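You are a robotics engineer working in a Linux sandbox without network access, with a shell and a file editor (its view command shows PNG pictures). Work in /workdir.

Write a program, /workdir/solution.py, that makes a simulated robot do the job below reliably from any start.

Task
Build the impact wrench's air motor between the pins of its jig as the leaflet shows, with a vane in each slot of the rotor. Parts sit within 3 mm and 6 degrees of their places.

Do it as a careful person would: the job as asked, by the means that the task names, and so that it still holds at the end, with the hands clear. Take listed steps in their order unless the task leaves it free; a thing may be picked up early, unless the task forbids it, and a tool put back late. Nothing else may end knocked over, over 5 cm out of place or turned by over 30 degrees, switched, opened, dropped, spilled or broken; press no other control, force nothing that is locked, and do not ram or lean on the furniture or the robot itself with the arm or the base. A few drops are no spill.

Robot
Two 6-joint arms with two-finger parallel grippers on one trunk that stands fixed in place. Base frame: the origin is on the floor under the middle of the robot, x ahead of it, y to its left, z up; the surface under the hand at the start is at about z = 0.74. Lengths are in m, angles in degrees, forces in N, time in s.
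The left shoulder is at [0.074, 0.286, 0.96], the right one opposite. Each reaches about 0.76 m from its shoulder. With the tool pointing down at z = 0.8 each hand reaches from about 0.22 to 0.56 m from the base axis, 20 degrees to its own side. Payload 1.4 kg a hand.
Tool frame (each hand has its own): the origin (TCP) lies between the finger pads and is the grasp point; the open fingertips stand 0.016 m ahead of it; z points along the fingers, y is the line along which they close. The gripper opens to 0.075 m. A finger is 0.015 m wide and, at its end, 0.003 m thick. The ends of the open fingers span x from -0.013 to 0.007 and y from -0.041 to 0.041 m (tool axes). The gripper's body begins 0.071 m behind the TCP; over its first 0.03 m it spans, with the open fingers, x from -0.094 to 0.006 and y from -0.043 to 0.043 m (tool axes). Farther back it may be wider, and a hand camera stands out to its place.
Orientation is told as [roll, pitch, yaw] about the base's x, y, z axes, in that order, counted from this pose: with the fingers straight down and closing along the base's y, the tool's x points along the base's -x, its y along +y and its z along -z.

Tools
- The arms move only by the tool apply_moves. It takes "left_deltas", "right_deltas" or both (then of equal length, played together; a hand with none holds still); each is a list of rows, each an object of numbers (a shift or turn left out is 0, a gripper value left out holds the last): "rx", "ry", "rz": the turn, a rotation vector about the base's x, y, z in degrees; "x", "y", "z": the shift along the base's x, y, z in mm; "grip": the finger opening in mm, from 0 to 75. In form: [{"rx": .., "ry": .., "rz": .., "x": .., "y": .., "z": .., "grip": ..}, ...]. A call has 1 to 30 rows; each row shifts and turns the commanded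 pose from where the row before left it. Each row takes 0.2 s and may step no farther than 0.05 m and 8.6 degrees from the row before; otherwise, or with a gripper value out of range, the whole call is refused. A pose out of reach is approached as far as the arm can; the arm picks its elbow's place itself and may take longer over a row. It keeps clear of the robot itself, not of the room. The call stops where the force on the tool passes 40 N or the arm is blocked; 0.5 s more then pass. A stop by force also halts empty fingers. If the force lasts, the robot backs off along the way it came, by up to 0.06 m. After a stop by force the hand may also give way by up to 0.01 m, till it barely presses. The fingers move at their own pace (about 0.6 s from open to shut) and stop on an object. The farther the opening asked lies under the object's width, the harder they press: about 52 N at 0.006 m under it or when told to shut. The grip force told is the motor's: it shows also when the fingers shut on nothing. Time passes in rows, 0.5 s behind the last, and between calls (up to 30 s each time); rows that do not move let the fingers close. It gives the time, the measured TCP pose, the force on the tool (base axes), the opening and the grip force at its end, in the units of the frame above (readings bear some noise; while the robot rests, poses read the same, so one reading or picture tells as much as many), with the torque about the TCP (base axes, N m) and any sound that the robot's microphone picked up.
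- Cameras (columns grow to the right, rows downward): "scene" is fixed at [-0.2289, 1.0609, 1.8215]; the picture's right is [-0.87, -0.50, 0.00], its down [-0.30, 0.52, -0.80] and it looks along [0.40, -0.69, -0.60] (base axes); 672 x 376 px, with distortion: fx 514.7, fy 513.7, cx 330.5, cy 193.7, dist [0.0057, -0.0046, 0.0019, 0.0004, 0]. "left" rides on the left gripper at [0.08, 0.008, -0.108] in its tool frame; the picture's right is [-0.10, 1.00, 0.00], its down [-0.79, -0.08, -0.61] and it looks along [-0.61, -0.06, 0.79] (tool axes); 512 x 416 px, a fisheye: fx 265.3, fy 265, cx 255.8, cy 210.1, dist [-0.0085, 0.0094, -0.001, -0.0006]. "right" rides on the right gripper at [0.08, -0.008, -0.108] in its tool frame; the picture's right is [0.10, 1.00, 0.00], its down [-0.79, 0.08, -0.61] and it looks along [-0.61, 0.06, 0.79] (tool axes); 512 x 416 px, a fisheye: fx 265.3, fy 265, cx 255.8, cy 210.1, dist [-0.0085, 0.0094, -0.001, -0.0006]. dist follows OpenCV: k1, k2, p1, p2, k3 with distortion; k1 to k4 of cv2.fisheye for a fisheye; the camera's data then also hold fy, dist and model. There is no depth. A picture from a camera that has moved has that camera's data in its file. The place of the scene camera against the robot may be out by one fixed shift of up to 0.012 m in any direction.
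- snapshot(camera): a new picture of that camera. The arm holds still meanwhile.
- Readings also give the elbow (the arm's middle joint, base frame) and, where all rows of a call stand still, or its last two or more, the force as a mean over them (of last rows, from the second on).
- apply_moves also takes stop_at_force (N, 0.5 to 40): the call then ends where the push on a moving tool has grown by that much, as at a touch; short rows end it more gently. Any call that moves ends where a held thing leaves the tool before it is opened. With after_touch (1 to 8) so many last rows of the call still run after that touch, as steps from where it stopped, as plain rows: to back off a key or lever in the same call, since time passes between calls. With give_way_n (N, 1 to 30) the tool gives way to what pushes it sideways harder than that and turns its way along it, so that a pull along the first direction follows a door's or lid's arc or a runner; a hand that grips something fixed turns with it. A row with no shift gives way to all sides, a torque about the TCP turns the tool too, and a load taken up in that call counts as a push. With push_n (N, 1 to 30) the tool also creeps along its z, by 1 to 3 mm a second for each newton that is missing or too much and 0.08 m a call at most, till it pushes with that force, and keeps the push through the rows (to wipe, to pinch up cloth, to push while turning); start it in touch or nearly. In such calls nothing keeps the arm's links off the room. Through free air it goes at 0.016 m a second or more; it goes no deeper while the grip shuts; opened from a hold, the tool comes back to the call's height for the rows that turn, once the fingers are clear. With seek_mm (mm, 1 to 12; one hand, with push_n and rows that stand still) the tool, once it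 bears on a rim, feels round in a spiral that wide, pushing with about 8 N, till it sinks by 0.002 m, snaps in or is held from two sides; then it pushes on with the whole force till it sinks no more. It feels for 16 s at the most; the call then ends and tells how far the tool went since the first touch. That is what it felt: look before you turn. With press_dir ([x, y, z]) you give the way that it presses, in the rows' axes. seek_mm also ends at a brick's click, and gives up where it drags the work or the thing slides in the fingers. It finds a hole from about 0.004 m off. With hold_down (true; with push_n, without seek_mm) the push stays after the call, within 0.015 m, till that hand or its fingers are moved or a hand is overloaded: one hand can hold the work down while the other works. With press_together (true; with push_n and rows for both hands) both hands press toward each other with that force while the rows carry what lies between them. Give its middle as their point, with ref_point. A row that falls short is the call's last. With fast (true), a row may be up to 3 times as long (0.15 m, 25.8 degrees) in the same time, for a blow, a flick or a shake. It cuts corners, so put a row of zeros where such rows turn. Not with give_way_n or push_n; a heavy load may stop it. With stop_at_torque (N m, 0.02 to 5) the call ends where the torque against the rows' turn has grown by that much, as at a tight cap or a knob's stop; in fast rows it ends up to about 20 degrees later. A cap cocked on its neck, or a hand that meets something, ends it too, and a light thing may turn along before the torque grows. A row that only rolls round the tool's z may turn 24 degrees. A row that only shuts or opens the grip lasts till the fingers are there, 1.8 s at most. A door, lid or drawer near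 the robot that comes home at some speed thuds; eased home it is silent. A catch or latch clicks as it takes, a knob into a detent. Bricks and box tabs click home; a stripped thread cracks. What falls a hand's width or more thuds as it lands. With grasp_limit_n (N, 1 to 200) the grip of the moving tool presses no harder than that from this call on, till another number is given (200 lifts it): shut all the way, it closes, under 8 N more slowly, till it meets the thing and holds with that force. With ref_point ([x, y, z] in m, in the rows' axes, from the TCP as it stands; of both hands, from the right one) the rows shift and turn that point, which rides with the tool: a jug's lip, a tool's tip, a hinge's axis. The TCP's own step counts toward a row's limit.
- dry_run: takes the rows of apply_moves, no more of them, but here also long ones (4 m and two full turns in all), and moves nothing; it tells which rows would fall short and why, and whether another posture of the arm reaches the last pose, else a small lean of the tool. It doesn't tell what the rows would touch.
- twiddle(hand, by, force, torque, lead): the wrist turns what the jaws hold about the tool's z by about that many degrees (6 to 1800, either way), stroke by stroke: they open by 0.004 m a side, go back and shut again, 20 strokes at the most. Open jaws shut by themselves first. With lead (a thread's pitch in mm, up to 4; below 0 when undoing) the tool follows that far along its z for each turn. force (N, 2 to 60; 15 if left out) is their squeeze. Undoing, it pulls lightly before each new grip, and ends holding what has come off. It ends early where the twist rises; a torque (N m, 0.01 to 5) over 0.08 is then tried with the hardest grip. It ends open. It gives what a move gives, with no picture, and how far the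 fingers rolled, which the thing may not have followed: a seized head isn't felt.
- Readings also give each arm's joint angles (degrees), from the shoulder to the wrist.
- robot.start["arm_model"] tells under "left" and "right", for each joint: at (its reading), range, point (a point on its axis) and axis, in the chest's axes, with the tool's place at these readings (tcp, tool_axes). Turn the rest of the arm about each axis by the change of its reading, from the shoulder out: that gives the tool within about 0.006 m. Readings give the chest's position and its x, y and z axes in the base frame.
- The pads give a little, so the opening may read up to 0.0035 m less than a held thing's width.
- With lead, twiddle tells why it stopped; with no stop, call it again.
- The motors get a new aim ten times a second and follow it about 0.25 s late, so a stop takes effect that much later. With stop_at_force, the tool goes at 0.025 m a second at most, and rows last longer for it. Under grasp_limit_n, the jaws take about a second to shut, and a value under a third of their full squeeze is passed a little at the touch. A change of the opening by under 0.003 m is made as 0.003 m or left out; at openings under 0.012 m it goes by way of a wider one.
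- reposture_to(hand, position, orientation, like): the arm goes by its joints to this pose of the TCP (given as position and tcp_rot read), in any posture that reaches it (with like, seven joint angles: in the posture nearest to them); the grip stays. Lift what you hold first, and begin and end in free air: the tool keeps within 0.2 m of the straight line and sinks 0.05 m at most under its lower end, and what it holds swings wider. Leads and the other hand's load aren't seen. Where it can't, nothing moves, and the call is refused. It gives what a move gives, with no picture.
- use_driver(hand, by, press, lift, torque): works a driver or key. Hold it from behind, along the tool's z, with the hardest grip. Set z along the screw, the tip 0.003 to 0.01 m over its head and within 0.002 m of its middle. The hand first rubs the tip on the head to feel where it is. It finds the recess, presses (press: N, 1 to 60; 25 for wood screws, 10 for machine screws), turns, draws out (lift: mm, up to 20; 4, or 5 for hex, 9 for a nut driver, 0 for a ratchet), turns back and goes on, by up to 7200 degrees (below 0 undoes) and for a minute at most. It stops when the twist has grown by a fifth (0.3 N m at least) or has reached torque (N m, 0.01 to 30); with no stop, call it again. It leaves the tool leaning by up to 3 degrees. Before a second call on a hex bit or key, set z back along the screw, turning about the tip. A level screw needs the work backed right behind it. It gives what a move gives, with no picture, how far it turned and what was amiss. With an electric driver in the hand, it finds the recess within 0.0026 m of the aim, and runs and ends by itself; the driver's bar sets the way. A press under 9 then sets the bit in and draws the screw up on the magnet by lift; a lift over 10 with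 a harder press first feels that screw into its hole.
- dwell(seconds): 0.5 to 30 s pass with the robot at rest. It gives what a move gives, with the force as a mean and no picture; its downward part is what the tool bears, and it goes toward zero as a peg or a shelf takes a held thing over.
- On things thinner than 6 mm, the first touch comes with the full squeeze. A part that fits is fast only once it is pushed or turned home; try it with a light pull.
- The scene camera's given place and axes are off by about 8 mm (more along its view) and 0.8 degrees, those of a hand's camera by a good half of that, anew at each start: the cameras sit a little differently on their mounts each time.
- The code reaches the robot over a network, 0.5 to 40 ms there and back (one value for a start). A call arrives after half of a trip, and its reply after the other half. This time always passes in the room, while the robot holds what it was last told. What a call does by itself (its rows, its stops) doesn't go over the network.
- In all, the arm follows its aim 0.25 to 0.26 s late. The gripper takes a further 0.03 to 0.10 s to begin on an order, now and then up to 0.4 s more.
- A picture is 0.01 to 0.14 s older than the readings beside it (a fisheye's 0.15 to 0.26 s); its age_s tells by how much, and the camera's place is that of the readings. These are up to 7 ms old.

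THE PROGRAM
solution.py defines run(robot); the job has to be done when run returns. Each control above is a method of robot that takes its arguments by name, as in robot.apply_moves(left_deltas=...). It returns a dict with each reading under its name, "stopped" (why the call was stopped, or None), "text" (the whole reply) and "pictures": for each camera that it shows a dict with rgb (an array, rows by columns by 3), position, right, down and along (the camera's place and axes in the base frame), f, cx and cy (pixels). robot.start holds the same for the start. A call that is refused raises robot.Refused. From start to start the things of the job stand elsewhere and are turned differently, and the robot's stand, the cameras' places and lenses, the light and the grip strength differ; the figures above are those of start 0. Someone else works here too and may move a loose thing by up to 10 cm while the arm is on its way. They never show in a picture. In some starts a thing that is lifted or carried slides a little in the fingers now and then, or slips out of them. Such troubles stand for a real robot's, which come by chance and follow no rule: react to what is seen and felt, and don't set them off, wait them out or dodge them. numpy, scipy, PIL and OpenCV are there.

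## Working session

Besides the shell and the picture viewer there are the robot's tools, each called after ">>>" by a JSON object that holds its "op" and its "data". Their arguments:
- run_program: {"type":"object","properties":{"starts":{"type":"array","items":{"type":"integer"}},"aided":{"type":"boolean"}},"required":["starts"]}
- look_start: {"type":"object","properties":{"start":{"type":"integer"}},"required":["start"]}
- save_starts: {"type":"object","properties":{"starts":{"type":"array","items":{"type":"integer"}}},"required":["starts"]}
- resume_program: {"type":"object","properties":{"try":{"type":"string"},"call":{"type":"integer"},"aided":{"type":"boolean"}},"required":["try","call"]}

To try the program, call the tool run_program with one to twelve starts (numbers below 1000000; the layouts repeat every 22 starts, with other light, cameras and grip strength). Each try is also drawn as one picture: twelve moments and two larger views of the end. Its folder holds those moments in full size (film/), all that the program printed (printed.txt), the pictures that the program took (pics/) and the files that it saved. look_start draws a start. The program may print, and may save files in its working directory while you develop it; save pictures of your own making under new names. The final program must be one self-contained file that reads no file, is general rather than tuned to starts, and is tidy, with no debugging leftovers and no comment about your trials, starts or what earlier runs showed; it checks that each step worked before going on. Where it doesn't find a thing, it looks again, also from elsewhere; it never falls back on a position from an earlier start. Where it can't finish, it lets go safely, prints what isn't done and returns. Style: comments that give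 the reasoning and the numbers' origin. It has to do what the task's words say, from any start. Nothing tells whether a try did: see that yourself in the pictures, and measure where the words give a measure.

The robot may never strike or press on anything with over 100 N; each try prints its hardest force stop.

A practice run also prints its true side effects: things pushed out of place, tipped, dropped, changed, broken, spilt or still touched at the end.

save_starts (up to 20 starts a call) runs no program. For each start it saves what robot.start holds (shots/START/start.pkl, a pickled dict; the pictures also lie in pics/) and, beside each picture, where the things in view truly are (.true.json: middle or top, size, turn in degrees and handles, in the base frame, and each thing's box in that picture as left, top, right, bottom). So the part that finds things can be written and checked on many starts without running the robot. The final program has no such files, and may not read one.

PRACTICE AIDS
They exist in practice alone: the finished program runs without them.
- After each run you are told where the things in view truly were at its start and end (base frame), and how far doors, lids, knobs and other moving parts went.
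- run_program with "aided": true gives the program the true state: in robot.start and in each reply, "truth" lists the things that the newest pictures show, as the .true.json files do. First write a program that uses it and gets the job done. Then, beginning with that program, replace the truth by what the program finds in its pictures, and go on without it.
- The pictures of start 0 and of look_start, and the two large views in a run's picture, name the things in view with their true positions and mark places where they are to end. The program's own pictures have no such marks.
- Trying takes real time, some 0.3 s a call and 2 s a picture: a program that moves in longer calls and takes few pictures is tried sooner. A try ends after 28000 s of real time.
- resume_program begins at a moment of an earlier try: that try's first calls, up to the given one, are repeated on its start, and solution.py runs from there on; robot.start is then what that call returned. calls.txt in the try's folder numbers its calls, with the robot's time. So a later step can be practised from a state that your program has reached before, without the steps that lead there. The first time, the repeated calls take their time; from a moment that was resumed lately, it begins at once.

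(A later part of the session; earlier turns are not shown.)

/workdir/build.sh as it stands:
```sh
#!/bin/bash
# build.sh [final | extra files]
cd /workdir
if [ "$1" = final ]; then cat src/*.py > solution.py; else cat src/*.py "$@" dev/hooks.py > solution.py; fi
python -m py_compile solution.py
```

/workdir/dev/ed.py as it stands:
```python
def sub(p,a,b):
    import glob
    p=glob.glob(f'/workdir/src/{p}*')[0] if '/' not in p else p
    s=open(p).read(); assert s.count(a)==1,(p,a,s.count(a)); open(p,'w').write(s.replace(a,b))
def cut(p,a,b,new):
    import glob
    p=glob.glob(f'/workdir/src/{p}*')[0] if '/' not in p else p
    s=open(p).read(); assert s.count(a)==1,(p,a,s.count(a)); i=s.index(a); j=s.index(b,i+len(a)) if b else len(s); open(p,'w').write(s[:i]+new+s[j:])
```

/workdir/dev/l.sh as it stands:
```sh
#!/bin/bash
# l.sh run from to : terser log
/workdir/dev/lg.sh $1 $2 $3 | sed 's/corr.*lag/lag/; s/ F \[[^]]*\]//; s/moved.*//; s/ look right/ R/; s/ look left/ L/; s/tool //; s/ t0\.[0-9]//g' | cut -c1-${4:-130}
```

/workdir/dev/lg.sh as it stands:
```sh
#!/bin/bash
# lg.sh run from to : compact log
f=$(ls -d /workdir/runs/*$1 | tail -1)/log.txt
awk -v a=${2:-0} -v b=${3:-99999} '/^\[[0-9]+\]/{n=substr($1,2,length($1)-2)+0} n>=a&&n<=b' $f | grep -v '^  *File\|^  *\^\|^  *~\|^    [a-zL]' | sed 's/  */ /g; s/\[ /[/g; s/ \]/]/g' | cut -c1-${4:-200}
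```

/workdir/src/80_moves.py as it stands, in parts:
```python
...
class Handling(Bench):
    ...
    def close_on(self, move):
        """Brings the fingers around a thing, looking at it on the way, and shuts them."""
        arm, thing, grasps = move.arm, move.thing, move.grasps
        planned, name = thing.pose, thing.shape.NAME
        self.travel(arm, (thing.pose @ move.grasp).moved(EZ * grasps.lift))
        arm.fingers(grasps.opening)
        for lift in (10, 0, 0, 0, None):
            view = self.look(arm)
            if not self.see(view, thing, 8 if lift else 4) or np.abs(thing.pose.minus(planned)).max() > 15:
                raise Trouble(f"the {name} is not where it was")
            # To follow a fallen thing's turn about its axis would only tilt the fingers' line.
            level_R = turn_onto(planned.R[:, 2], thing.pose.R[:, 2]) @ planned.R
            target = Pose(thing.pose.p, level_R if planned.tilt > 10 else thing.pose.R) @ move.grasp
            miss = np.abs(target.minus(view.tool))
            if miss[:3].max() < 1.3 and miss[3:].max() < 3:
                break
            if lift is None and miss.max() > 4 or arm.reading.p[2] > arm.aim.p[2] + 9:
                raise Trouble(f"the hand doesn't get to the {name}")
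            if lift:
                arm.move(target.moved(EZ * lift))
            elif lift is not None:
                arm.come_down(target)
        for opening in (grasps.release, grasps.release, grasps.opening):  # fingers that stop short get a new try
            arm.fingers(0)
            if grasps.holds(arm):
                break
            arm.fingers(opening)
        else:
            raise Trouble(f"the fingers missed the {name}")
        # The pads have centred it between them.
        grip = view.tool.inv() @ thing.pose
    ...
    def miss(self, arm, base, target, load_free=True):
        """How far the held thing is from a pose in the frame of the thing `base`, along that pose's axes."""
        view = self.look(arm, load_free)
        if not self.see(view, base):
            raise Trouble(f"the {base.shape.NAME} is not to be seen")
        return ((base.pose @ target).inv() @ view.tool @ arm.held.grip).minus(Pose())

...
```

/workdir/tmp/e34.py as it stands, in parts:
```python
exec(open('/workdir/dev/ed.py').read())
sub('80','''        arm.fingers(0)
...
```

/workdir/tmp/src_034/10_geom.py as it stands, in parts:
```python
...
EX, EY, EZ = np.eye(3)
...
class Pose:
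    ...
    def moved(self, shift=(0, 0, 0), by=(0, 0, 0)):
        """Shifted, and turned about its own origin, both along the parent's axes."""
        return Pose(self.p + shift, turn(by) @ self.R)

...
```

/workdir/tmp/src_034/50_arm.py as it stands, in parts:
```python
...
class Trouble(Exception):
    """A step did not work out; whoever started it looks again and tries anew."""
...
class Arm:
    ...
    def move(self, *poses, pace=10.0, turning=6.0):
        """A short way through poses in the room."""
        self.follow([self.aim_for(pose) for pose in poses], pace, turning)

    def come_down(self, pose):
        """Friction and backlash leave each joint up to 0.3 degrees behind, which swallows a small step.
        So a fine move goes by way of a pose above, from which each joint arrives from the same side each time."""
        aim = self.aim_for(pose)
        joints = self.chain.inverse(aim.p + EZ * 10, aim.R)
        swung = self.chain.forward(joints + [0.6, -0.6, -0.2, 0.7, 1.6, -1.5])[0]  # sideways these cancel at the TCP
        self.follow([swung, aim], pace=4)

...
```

>>> {"op": "run_program", "data": {"starts": [265,266,267,268,269,270,271,272]}}

```text
start 265: the program ran to its end; ended at 699 s after 545 calls; force stops 0; side effects: none; picture: runs/036_start265/film.png
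truly, at the start (base frame, m): black end plate middle [0.428, 0.088, 0.746], turned 80.0 degrees; motor cylinder middle [0.523, 0.197, 0.76], turned 137.0 degrees; slotted rotor middle [0.617, -0.074, 0.776], turned 3.0 degrees; bronze end plate middle [0.435, 0.272, 0.746], turned -178.0 degrees; fibre vane middle [0.436, -0.084, 0.764], turned -79.0 degrees; fibre vane middle [0.48, -0.076, 0.764], turned -79.0 degrees; fibre vane middle [0.443, -0.118, 0.764], turned -79.0 degrees; fibre vane middle [0.487, -0.11, 0.764], turned -79.0 degrees; fibre vane middle [0.449, -0.153, 0.764], turned -79.0 degrees; fibre vane middle [0.493, -0.145, 0.764], turned -79.0 degrees; chisel grease pot middle [0.396, -0.287, 0.76], turned -90.0 degrees; vane rack middle [0.505, -0.107, 0.749], turned -79.0 degrees; care kit tray middle [0.231, -0.382, 0.752], turned -90.0 degrees; spare motor brush middle [0.471, -0.327, 0.754], turned -90.0 degrees; red pot lid middle [0.398, -0.378, 0.745], turned 90.0 degrees; spare motor brush middle [0.471, -0.387, 0.754], turned -90.0 degrees
truly, at the end (base frame, m): black end plate middle [0.551, 0.055, 0.762], turned 90.0 degrees; motor cylinder middle [0.551, 0.055, 0.788], turned -90.0 degrees; slotted rotor middle [0.551, 0.055, 0.793], turned -90.0 degrees; bronze end plate middle [0.551, 0.055, 0.814], turned 89.0 degrees; care kit tray middle [0.231, -0.382, 0.752], turned -90.0 degrees; small oil bottle middle [0.396, -0.457, 0.783], turned -90.0 degrees; red pot lid middle [0.398, -0.378, 0.745], turned 90.0 degrees; chisel grease pot middle [0.396, -0.287, 0.76], turned -90.0 degrees; spare motor brush middle [0.471, -0.387, 0.754], turned -90.0 degrees; spare motor brush middle [0.471, -0.327, 0.754], turned -90.0 degrees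; motor pinion middle [0.596, 0.398, 0.772], turned -90.0 degrees; black planet carrier middle [0.596, 0.462, 0.773], turned -90.0 degrees; shaft rack middle [0.596, 0.47, 0.753], turned -90.0 degrees
545 the air motor is built

start 266: the program ran to its end; ended at 890 s after 674 calls; force stops 0; side effects: none; picture: runs/036_start266/film.png
truly, at the start (base frame, m): black end plate middle [0.356, 0.16, 0.746], turned 86.0 degrees; motor cylinder middle [0.492, 0.245, 0.76], turned -131.0 degrees; slotted rotor middle [0.475, -0.11, 0.783], turned -90.0 degrees; bronze end plate middle [0.36, 0.012, 0.746], turned -54.0 degrees; fibre vane middle [0.365, -0.074, 0.764], turned -90.0 degrees; fibre vane middle [0.41, -0.075, 0.764], turned -90.0 degrees; fibre vane middle [0.364, -0.109, 0.764], turned -90.0 degrees; fibre vane middle [0.409, -0.11, 0.764], turned -90.0 degrees; fibre vane middle [0.364, -0.144, 0.764], turned -90.0 degrees; fibre vane middle [0.409, -0.145, 0.764], turned -90.0 degrees; chisel grease pot middle [0.346, -0.287, 0.76], turned -90.0 degrees; vane rack middle [0.427, -0.11, 0.749], turned -90.0 degrees; spare motor brush middle [0.421, -0.327, 0.754], turned -90.0 degrees; care kit tray middle [0.181, -0.382, 0.752], turned -90.0 degrees; red pot lid middle [0.348, -0.377, 0.745], turned 90.0 degrees; spare motor brush middle [0.421, -0.387, 0.754], turned -90.0 degrees
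truly, at the end (base frame, m): black end plate middle [0.501, 0.055, 0.762], turned 90.0 degrees; motor cylinder middle [0.501, 0.055, 0.788], turned -90.0 degrees; slotted rotor middle [0.501, 0.055, 0.793], turned -90.0 degrees; bronze end plate middle [0.501, 0.055, 0.814], turned -90.0 degrees; small oil bottle middle [0.346, -0.457, 0.783], turned -90.0 degrees; red pot lid middle [0.348, -0.377, 0.745], turned 90.0 degrees; care kit tray middle [0.181, -0.382, 0.752], turned -90.0 degrees; chisel grease pot middle [0.346, -0.287, 0.76], turned -90.0 degrees; spare motor brush middle [0.421, -0.387, 0.754], turned -90.0 degrees; spare motor brush middle [0.421, -0.327, 0.754], turned -90.0 degrees; vane rack middle [0.425, -0.108, 0.749], turned -89.0 degrees
506 the hand doesn't get to the vane; looking again
674 the air motor is built

start 267: the program ran to its end; ended at 863 s after 605 calls; force stops 0; side effects: none; picture: runs/036_start267/film.png
truly, at the start (base frame, m): black end plate middle [0.362, 0.206, 0.746], turned 124.0 degrees; motor cylinder middle [0.395, 0.04, 0.76], turned -20.0 degrees; slotted rotor middle [0.467, -0.163, 0.783], turned -101.0 degrees; bronze end plate middle [0.488, 0.123, 0.746], turned 51.0 degrees; fibre vane middle [0.364, -0.108, 0.764], turned -101.0 degrees; fibre vane middle [0.408, -0.116, 0.764], turned -101.0 degrees; fibre vane middle [0.358, -0.142, 0.764], turned -101.0 degrees; fibre vane middle [0.402, -0.151, 0.764], turned -101.0 degrees; fibre vane middle [0.351, -0.176, 0.764], turned -101.0 degrees; fibre vane middle [0.395, -0.185, 0.764], turned -101.0 degrees; chisel grease pot middle [0.346, -0.337, 0.76], turned -90.0 degrees; vane rack middle [0.42, -0.154, 0.749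], turned -101.0 degrees; spare motor brush middle [0.421, -0.377, 0.754], turned -90.0 degrees; red pot lid middle [0.348, -0.427, 0.745], turned 90.0 degrees; care kit tray middle [0.181, -0.432, 0.752], turned -90.0 degrees; spare motor brush middle [0.421, -0.437, 0.754], turned -90.0 degrees
truly, at the end (base frame, m): black end plate middle [0.501, 0.005, 0.762], turned 90.0 degrees; motor cylinder middle [0.501, 0.005, 0.788], turned -90.0 degrees; slotted rotor middle [0.5, 0.005, 0.793], turned -151.0 degrees; bronze end plate middle [0.501, 0.005, 0.814], turned -90.0 degrees; care kit tray middle [0.181, -0.432, 0.752], turned -90.0 degrees; chisel grease pot middle [0.346, -0.337, 0.76], turned -90.0 degrees; small oil bottle middle [0.346, -0.507, 0.783], turned -90.0 degrees; red pot lid middle [0.348, -0.427, 0.745], turned 90.0 degrees; steel planet gear middle [0.366, 0.354, 0.746], turned -90.0 degrees; spare motor brush middle [0.421, -0.377, 0.754], turned -90.0 degrees; spare motor brush middle [0.421, -0.437, 0.754], turned -90.0 degrees; bronze planet gear middle [0.421, 0.557, 0.745], turned -90.0 degrees; black planet carrier middle [0.546, 0.412, 0.773], turned -90.0 degrees; motor pinion middle [0.546, 0.348, 0.772], turned -90.0 degrees; output carrier middle [0.546, 0.488, 0.774], turned -90.0 degrees; shaft rack middle [0.546, 0.42, 0.753], turned -90.0 degrees
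62 the cylinder is not where it was; looking again
605 the air motor is built

start 268: the program ran to its end; ended at 795 s after 557 calls; force stops 0; side effects: none; picture: runs/036_start268/film.png
truly, at the start (base frame, m): black end plate middle [0.374, 0.203, 0.746], turned 17.0 degrees; motor cylinder middle [0.401, 0.053, 0.76], turned 63.0 degrees; slotted rotor middle [0.532, -0.167, 0.783], turned -103.0 degrees; bronze end plate middle [0.518, 0.14, 0.746], turned 116.0 degrees; fibre vane middle [0.432, -0.107, 0.764], turned -103.0 degrees; fibre vane middle [0.476, -0.117, 0.764], turned -103.0 degrees; fibre vane middle [0.424, -0.141, 0.764], turned -103.0 degrees; fibre vane middle [0.468, -0.151, 0.764], turned -103.0 degrees; fibre vane middle [0.416, -0.175, 0.764], turned -103.0 degrees; fibre vane middle [0.46, -0.185, 0.764], turned -103.0 degrees; small oil bottle middle [0.346, -0.507, 0.783], turned -90.0 degrees; steel planet gear middle [0.366, 0.458, 0.746], turned -90.0 degrees; steel planet gear middle [0.366, 0.406, 0.746], turned -90.0 degrees; care kit tray middle [0.181, -0.432, 0.752], turned -90.0 degrees; steel planet gear middle [0.366, 0.51, 0.746], turned -90.0 degrees; steel planet gear middle [0.366, 0.354, 0.746], turned -90.0 degrees
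truly, at the end (base frame, m): black end plate middle [0.501, 0.005, 0.762], turned -91.0 degrees; motor cylinder middle [0.501, 0.005, 0.788], turned -90.0 degrees; slotted rotor middle [0.501, 0.005, 0.793], turned 149.0 degrees; bronze end plate middle [0.501, 0.005, 0.814], turned 89.0 degrees; chisel grease pot middle [0.346, -0.337, 0.76], turned -90.0 degrees; care kit tray middle [0.181, -0.432, 0.752], turned -90.0 degrees; small oil bottle middle [0.346, -0.507, 0.783], turned -90.0 degrees; red pot lid middle [0.348, -0.427, 0.745], turned 90.0 degrees; steel planet gear middle [0.366, 0.354, 0.746], turned -90.0 degrees; steel planet gear middle [0.366, 0.458, 0.746], turned -90.0 degrees; spare motor brush middle [0.421, -0.377, 0.754], turned -90.0 degrees; spare motor brush middle [0.421, -0.437, 0.754], turned -90.0 degrees; bronze planet gear middle [0.421, 0.505, 0.745], turned -90.0 degrees; knurled nut middle [0.476, 0.5, 0.749], turned 90.0 degrees; motor pinion middle [0.546, 0.348, 0.772], turned -90.0 degrees; output carrier middle [0.546, 0.488, 0.774], turned -90.0 degrees
557 the air motor is built

start 269: the program ran to its end; ended at 858 s after 613 calls; force stops 0; side effects: none; picture: runs/036_start269/film.png
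truly, at the start (base frame, m): black end plate middle [0.393, 0.078, 0.746], turned 154.0 degrees; motor cylinder middle [0.301, 0.023, 0.76], turned 131.0 degrees; slotted rotor middle [0.44, -0.135, 0.783], turned -104.0 degrees; bronze end plate middle [0.366, 0.207, 0.746], turned 127.0 degrees; fibre vane middle [0.341, -0.073, 0.764], turned -104.0 degrees; fibre vane middle [0.385, -0.085, 0.764], turned -104.0 degrees; fibre vane middle [0.332, -0.107, 0.764], turned -104.0 degrees; fibre vane middle [0.376, -0.119, 0.764], turned -104.0 degrees; fibre vane middle [0.324, -0.141, 0.764], turned -104.0 degrees; fibre vane middle [0.367, -0.152, 0.764], turned -104.0 degrees; vane rack middle [0.393, -0.123, 0.749], turned -104.0 degrees; chisel grease pot middle [0.296, -0.337, 0.76], turned -90.0 degrees; spare motor brush middle [0.371, -0.377, 0.754], turned -90.0 degrees; steel planet gear middle [0.316, 0.354, 0.746], turned -90.0 degrees; red pot lid middle [0.298, -0.427, 0.745], turned 90.0 degrees; spare motor brush middle [0.371, -0.437, 0.754], turned -90.0 degrees
truly, at the end (base frame, m): black end plate middle [0.451, 0.005, 0.762], turned -90.0 degrees; motor cylinder middle [0.451, 0.005, 0.788], turned -90.0 degrees; slotted rotor middle [0.451, 0.005, 0.793], turned -151.0 degrees; bronze end plate middle [0.451, 0.005, 0.814], turned 89.0 degrees; chisel grease pot middle [0.296, -0.337, 0.76], turned -90.0 degrees; red pot lid middle [0.298, -0.427, 0.745], turned 90.0 degrees; small oil bottle middle [0.296, -0.507, 0.783], turned -90.0 degrees; steel planet gear middle [0.316, 0.406, 0.746], turned -90.0 degrees; steel planet gear middle [0.316, 0.354, 0.746], turned -90.0 degrees; spare motor brush middle [0.371, -0.377, 0.754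], turned -90.0 degrees; spare motor brush middle [0.371, -0.437, 0.754], turned -90.0 degrees; small ball bearing middle [0.371, 0.405, 0.744], turned -90.0 degrees; bronze planet gear middle [0.371, 0.453, 0.745], turned -90.0 degrees; care kit tray middle [0.131, -0.432, 0.752], turned -90.0 degrees; black planet carrier middle [0.496, 0.412, 0.773], turned -90.0 degrees; motor pinion middle [0.496, 0.348, 0.772], turned -90.0 degrees
131 the rotor has slipped from the fingers; looking again
613 the air motor is built

start 270: the program ran to its end; ended at 796 s after 589 calls; force stops 0; side effects: none; picture: runs/036_start270/film.png
truly, at the start (base frame, m): black end plate middle [0.419, 0.079, 0.746], turned 63.0 degrees; motor cylinder middle [0.593, 0.223, 0.76], turned 70.0 degrees; slotted rotor middle [0.546, -0.083, 0.783], turned -87.0 degrees; bronze end plate middle [0.497, 0.2, 0.746], turned 15.0 degrees; fibre vane middle [0.433, -0.054, 0.764], turned -87.0 degrees; fibre vane middle [0.478, -0.051, 0.764], turned -87.0 degrees; fibre vane middle [0.435, -0.089, 0.764], turned -87.0 degrees; fibre vane middle [0.48, -0.086, 0.764], turned -87.0 degrees; fibre vane middle [0.437, -0.124, 0.764], turned -87.0 degrees; fibre vane middle [0.482, -0.121, 0.764], turned -87.0 degrees; chisel grease pot middle [0.396, -0.287, 0.76], turned -90.0 degrees; vane rack middle [0.498, -0.085, 0.749], turned -87.0 degrees; care kit tray middle [0.231, -0.382, 0.752], turned -90.0 degrees; spare motor brush middle [0.471, -0.327, 0.754], turned -90.0 degrees; red pot lid middle [0.398, -0.377, 0.745], turned 90.0 degrees; spare motor brush middle [0.471, -0.387, 0.754], turned -90.0 degrees
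truly, at the end (base frame, m): black end plate middle [0.551, 0.055, 0.762], turned 90.0 degrees; motor cylinder middle [0.551, 0.055, 0.788], turned -90.0 degrees; slotted rotor middle [0.551, 0.055, 0.793], turned 30.0 degrees; bronze end plate middle [0.551, 0.055, 0.814], turned -91.0 degrees; care kit tray middle [0.231, -0.382, 0.752], turned -90.0 degrees; small oil bottle middle [0.396, -0.457, 0.783], turned -90.0 degrees; red pot lid middle [0.398, -0.377, 0.745], turned 90.0 degrees; chisel grease pot middle [0.396, -0.287, 0.76], turned -90.0 degrees; spare motor brush middle [0.471, -0.387, 0.754], turned -90.0 degrees; spare motor brush middle [0.471, -0.327, 0.754], turned -90.0 degrees; motor pinion middle [0.596, 0.398, 0.772], turned -90.0 degrees; shaft rack middle [0.596, 0.47, 0.753], turned -90.0 degrees
589 the air motor is built

start 271: the program ran to its end; ended at 1018 s after 671 calls; force stops 0; side effects: none; picture: runs/036_start271/film.png
truly, at the start (base frame, m): black end plate middle [0.434, 0.062, 0.746], turned 62.0 degrees; motor cylinder middle [0.385, -0.106, 0.76], turned 159.0 degrees; slotted rotor middle [0.642, -0.142, 0.767], turned -37.0 degrees; bronze end plate middle [0.592, 0.179, 0.746], turned 27.0 degrees; fibre vane middle [0.453, -0.105, 0.764], turned -90.0 degrees; fibre vane middle [0.498, -0.105, 0.764], turned -90.0 degrees; fibre vane middle [0.453, -0.14, 0.764], turned -90.0 degrees; fibre vane middle [0.498, -0.14, 0.764], turned -90.0 degrees; fibre vane middle [0.453, -0.175, 0.764], turned -90.0 degrees; fibre vane middle [0.498, -0.175, 0.764], turned -90.0 degrees; chisel grease pot middle [0.396, -0.337, 0.76], turned -90.0 degrees; care kit tray middle [0.231, -0.432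, 0.752], turned -90.0 degrees; spare motor brush middle [0.471, -0.377, 0.754], turned -90.0 degrees; vane rack middle [0.516, -0.14, 0.749], turned -90.0 degrees; red pot lid middle [0.398, -0.428, 0.745], turned 90.0 degrees; spare motor brush middle [0.471, -0.437, 0.754], turned -90.0 degrees
truly, at the end (base frame, m): black end plate middle [0.551, 0.005, 0.762], turned 90.0 degrees; motor cylinder middle [0.551, 0.005, 0.788], turned -90.0 degrees; slotted rotor middle [0.551, 0.005, 0.793], turned 30.0 degrees; bronze end plate middle [0.551, 0.005, 0.814], turned -90.0 degrees; care kit tray middle [0.231, -0.432, 0.752], turned -90.0 degrees; chisel grease pot middle [0.396, -0.337, 0.76], turned -90.0 degrees; small oil bottle middle [0.396, -0.507, 0.783], turned -90.0 degrees; red pot lid middle [0.398, -0.428, 0.745], turned 90.0 degrees; spare motor brush middle [0.471, -0.377, 0.754], turned -90.0 degrees; spare motor brush middle [0.471, -0.437, 0.754], turned -90.0 degrees; black planet carrier middle [0.596, 0.412, 0.773], turned -90.0 degrees; motor pinion middle [0.596, 0.348, 0.772], turned -90.0 degrees; shaft rack middle [0.596, 0.42, 0.753], turned -90.0 degrees; vane rack middle [0.517, -0.139, 0.749], turned -90.0 degrees
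40 the black end plate is not where it was; looking again
671 the air motor is built

start 272: the program ran to its end; ended at 707 s after 532 calls; force stops 0; side effects: none; picture: runs/036_start272/film.png
truly, at the start (base frame, m): black end plate middle [0.489, 0.315, 0.746], turned 33.0 degrees; motor cylinder middle [0.365, 0.066, 0.76], turned 154.0 degrees; slotted rotor middle [0.457, -0.091, 0.783], turned -90.0 degrees; bronze end plate middle [0.485, 0.202, 0.746], turned -103.0 degrees; fibre vane middle [0.345, -0.056, 0.764], turned -90.0 degrees; fibre vane middle [0.39, -0.056, 0.764], turned -90.0 degrees; fibre vane middle [0.346, -0.091, 0.764], turned -90.0 degrees; fibre vane middle [0.391, -0.091, 0.764], turned -90.0 degrees; fibre vane middle [0.346, -0.126, 0.764], turned -90.0 degrees; fibre vane middle [0.391, -0.126, 0.764], turned -90.0 degrees; vane rack middle [0.409, -0.091, 0.749], turned -90.0 degrees; chisel grease pot middle [0.346, -0.287, 0.76], turned -90.0 degrees; spare motor brush middle [0.421, -0.327, 0.754], turned -90.0 degrees; care kit tray middle [0.181, -0.382, 0.752], turned -90.0 degrees; red pot lid middle [0.348, -0.377, 0.745], turned 90.0 degrees; steel planet gear middle [0.366, 0.404, 0.746], turned -90.0 degrees
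truly, at the end (base frame, m): black end plate middle [0.501, 0.055, 0.762], turned -90.0 degrees; motor cylinder middle [0.501, 0.055, 0.788], turned -90.0 degrees; slotted rotor middle [0.501, 0.055, 0.793], turned -90.0 degrees; bronze end plate middle [0.501, 0.055, 0.814], turned 90.0 degrees; small oil bottle middle [0.346, -0.457, 0.783], turned -90.0 degrees; red pot lid middle [0.348, -0.377, 0.745], turned 90.0 degrees; care kit tray middle [0.181, -0.382, 0.752], turned -90.0 degrees; steel planet gear middle [0.366, 0.404, 0.746], turned -90.0 degrees; chisel grease pot middle [0.346, -0.287, 0.76], turned -90.0 degrees; steel planet gear middle [0.366, 0.456, 0.746], turned -90.0 degrees; spare motor brush middle [0.421, -0.387, 0.754], turned -90.0 degrees; steel planet gear middle [0.366, 0.508, 0.746], turned -90.0 degrees; spare motor brush middle [0.421, -0.327, 0.754], turned -90.0 degrees; small ball bearing middle [0.421, 0.455, 0.744], turned -90.0 degrees; bronze planet gear middle [0.421, 0.503, 0.745], turned -90.0 degrees; knurled nut middle [0.476, 0.49, 0.749], turned 90.0 degrees
532 the air motor is built
```

```bash
cd /workdir; python dev/stat.py 036 2>&1 | tail -20; dev/l.sh 036_start266 486 507 150; grep -h "shut at" runs/036_*/log.txt | awk '{print int($4)}' | sort -n | uniq -c
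```

```text
265 L1 lag 5 cpu 68 high@[147] lowsee 
    545:the air motor is built
266 L2 lag 5 cpu 96 high@[106, 109, 648, 651, 655] lowsee 
    205:vane gripscore 0.36/61 | 506:the hand doesn't get to the vane | 674:the air motor is built
267 L3 lag 4 cpu 95 high@[] lowsee 
    62:the cylinder is not where it was | 605:the air motor is built
268 L4 lag 4 cpu 81 high@[] lowsee 
    557:the air motor is built
269 L5 lag 2 cpu 119 high@[] lowsee 
    131:STOP/SOUND apply_moves stopped in row 4 (right hand): the held thing left the tool; the commanded pose is now  | 131:the rotor has slipped from the fingers | 255:vane gripscore 0.33/63 | 353:vane gripscore 0.32/64 | 410:vane gripscore 0.3/64 | 466:vane gripscore 0.32/63 | 548:vane gripscore 0.31/63 | 613:the air motor is built
270 L6 lag 6 cpu 74 high@[63, 170] lowsee 275:0.43 278:0.46 281:0.43 568:0.49
    219:vane gripscore 0.34/61 | 341:vane gripscore 0.25/63 | 408:vane gripscore 0.26/67 | 475:vane gripscore 0.27/57 | 536:vane gripscore 0.2/61 | 589:the air motor is built
271 L7 lag 6 cpu 105 high@[217] lowsee 
    40:the black end plate is not where it was | 671:the air motor is built
272 L8 lag 4 cpu 84 high@[82] lowsee 
    532:the air motor is built
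[486] >> let_go
[490] L A [-2.2 0.1 118.8] lag [-1. 0.2 -1.9] open 19.1 
[490] see_seated rotor True 0.85/173 [-0.7 -0.1 28.] y-90.7 
[490] plan vane left merit 71 pick yaw -89 lean 20 set yaw -31 lean 20 goal [10. -6.5 53.] y-30.7 0.2s
[490] >> close_on
[494] L - [-96.5 -130.8 77.1] lag [-0.4 0.6 -0.1] open 23.9 
[494] see rack True 0.75/199 [-77.9 -164.8 1.1] y-89.2 
[497] L - [-95.6 -130.8 60.5] lag [-0.4 -0.2 0.5] open 23.9 
[497] see rack True 0.70/194 [-76. -162.8 1.3] y-88.9 
[500] L - [-93.9 -128.8 50.6] lag [-0.5 -0.5 0.8] open 23.9 
[500] see rack True 0.66/188 [-78. -165.9 1.5] y-89.2 t1.5 
[503] L - [-95.2 -131.8 50.1] lag [0. -1.7 1.1] open 23.9 
[503] see rack True 0.67/190 [-79.1 -167.3 -1.] y-89.7 t1.1 
[506] L - [-96.9 -129. 45.5] lag [-0.9 1.5 -1.3] open 23.9 
[506] see rack True 0.69/185 [-77.8 -165.8 2.3] y-89.0 t1.7 
[506] << TROUBLE close_on the hand doesn't get to the vane
[506] PRINT the hand doesn't get to the vane; looking again
[506] STEP ['vane'] 2 doubt
     34 1
     14 2
      1 8
     56 9
      1 35
     25 53
```

View /workdir/runs/036_start269/film.png

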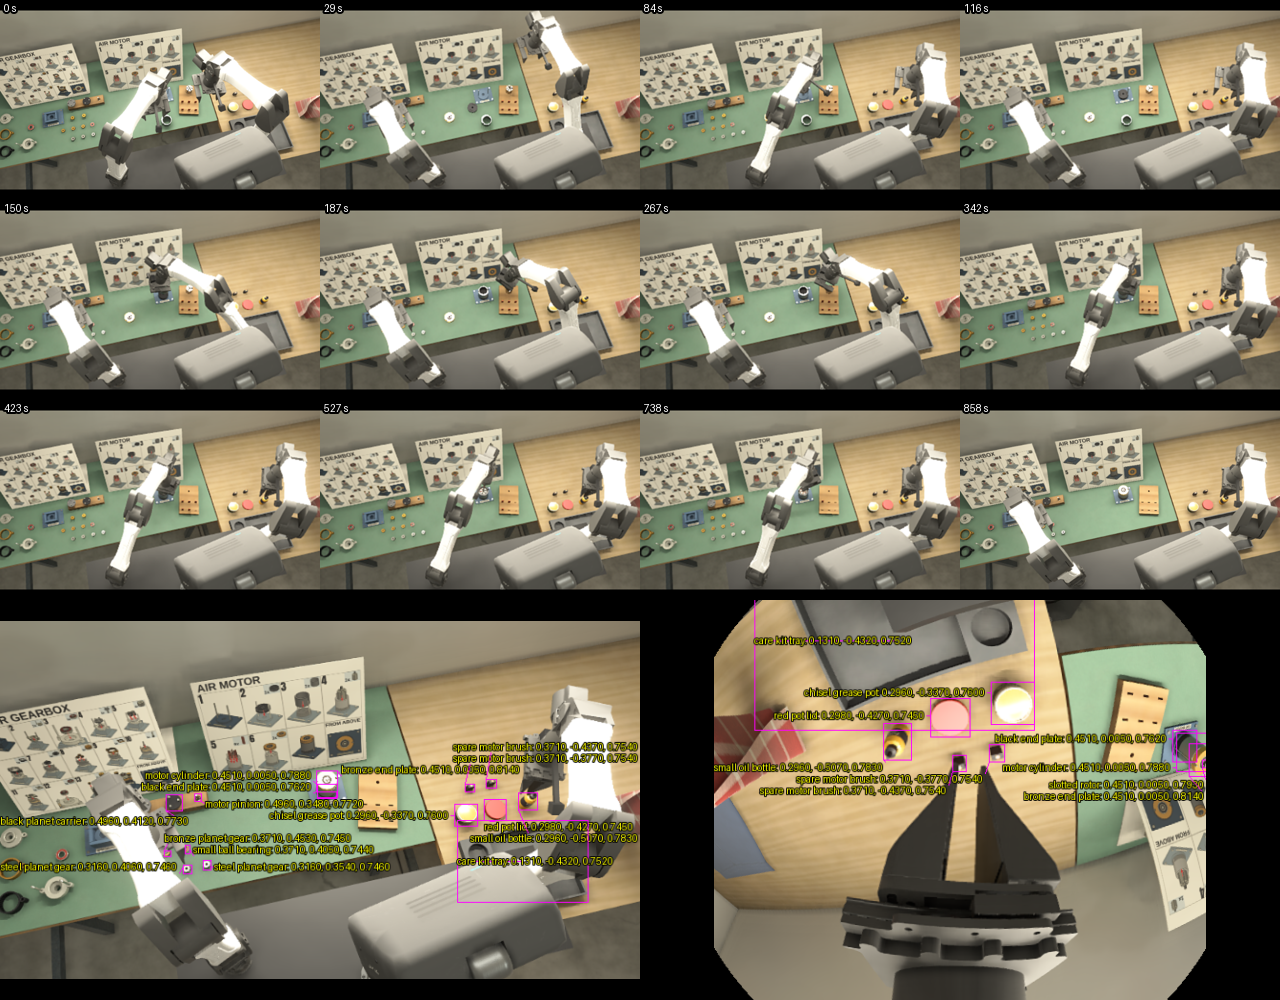

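```bash
cd /workdir && dev/l.sh 036_start266 636 662 130 | grep -v ">> " ; cat > tmp/e35.py <<'E'
exec(open('/workdir/dev/ed.py').read())
sub('80','''        for lift in (10, 0, 0, 0, None):
''','''        for lift, within in ((10, 0), (0, 1.3), (0, 1.3), (0, 2), (0, 2.8), (None, 4)):
''')
sub('80','''            if miss[:3].max() < 1.3 and miss[3:].max() < 3:
                break
            if lift is None and miss.max() > 4 or arm.reading.p[2] > arm.aim.p[2] + 9:
                raise Trouble(f"the hand doesn't get to the {name}")
            if lift:
                arm.move(target.moved(EZ * lift))
            elif lift is not None:
                arm.come_down(target)
''','''            if miss[:3].max() < within and miss[3:].max() < max(within, 3):
                break
            if lift is None or arm.reading.p[2] > arm.aim.p[2] + 9:
                raise Trouble(f"the hand doesn't get to the {name}")
            if lift:
                arm.move(target.moved(EZ * lift))
            else:
                arm.come_down(target)
''')
E
python tmp/e35.py && ./build.sh
```

```text
[636] grip 0.62/230 [-0. -0. 0. 0.1 -0.1 0.1]
[636] L A [-1.9 2.4 106.6] lag [-2.6 1.4 0.6] open 53.4 held [-1.1 1. 87.8] y-90.3
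[636] miss [-1. -1.1 0.3 -0.2 0.3 -0.3]
[639] grip 0.63/230 [-0.1 -0. 0.1 0. 0.2 0.]
[639] L A [-1. -0.1 108.7] lag [-2.3 -0.5 2.] open 53.4 held [0. -1.8 89.8] y-89.9
[639] miss [1.8 0. 2.3 0.2 0. 0.1]
[642] grip 0.61/231 [0.5 0. -0.6 -0. 0.3 -0.2]
[642] L A [-1.9 2.4 104.5] lag [-2.9 1.3 -0.8] open 53.4 held [-1.4 1.4 86.1] y-89.5
[642] miss [-1.4 -1.4 -1.4 -0.8 0.4 0.5]
[645] grip 0.62/230 [-0.3 -0. 0.4 0. -0.2 0.1]
[645] L A [0.4 0.5 108.8] lag [-1.3 0.1 2.4] open 53.4 held [1.2 -1.1 90.2] y-90.2
[645] miss [1.1 1.2 2.7 0.1 -0.6 -0.2]
[648] L A [0.4 0.1 108.6] lag [-0.4 -0.3 12.3] open 53.4 held [1.4 -1.5 90.] y-90.1
[648] miss [1.5 1.4 12.5 0.8 -0.5 -0.1]
[648] << lower 12.5
[651] L A [0.3 -0.4 108.5] lag [0.3 0.1 12.4] open 53.4 held [1.6 -2. 89.9] y-90.7 t1.6
[651] miss [2. 1.6 12.4 1.6 -0.5 -0.7]
[651] << lower 12.4
[655] L A [0.4 -1. 108.5] lag [0.1 -1.6 12.5] open 53.4 held [1.8 -2.5 89.9] y-89.5 t1.7
[655] miss [2.5 1.8 12.4 1.7 -0.2 0.5]
[655] << lower 12.4
[658] grip 0.60/230 [0.2 -0. -0.1 -0.1 1.6 -0.1]
[658] L A [-1.9 3. 101.1] lag [-1.3 0.5 -1.] open 53.4 held [-1.2 1.7 82.5] y-90.1 t1.5
[658] miss [-0.3 -0.5 -5. -0.8 1.2 -0.1]
[661] grip 0.63/229 [-0.6 -0. 0.8 0.1 -0.1 0.3]
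[661] L A [-1.5 4. 107.6] lag [-1.4 1.1 -0.1] open 53.4 held [-0.2 1.7 88.5] y-90.2
[661] miss [-0.4 0.5 1. 0.3 0.4 -0.2]
```

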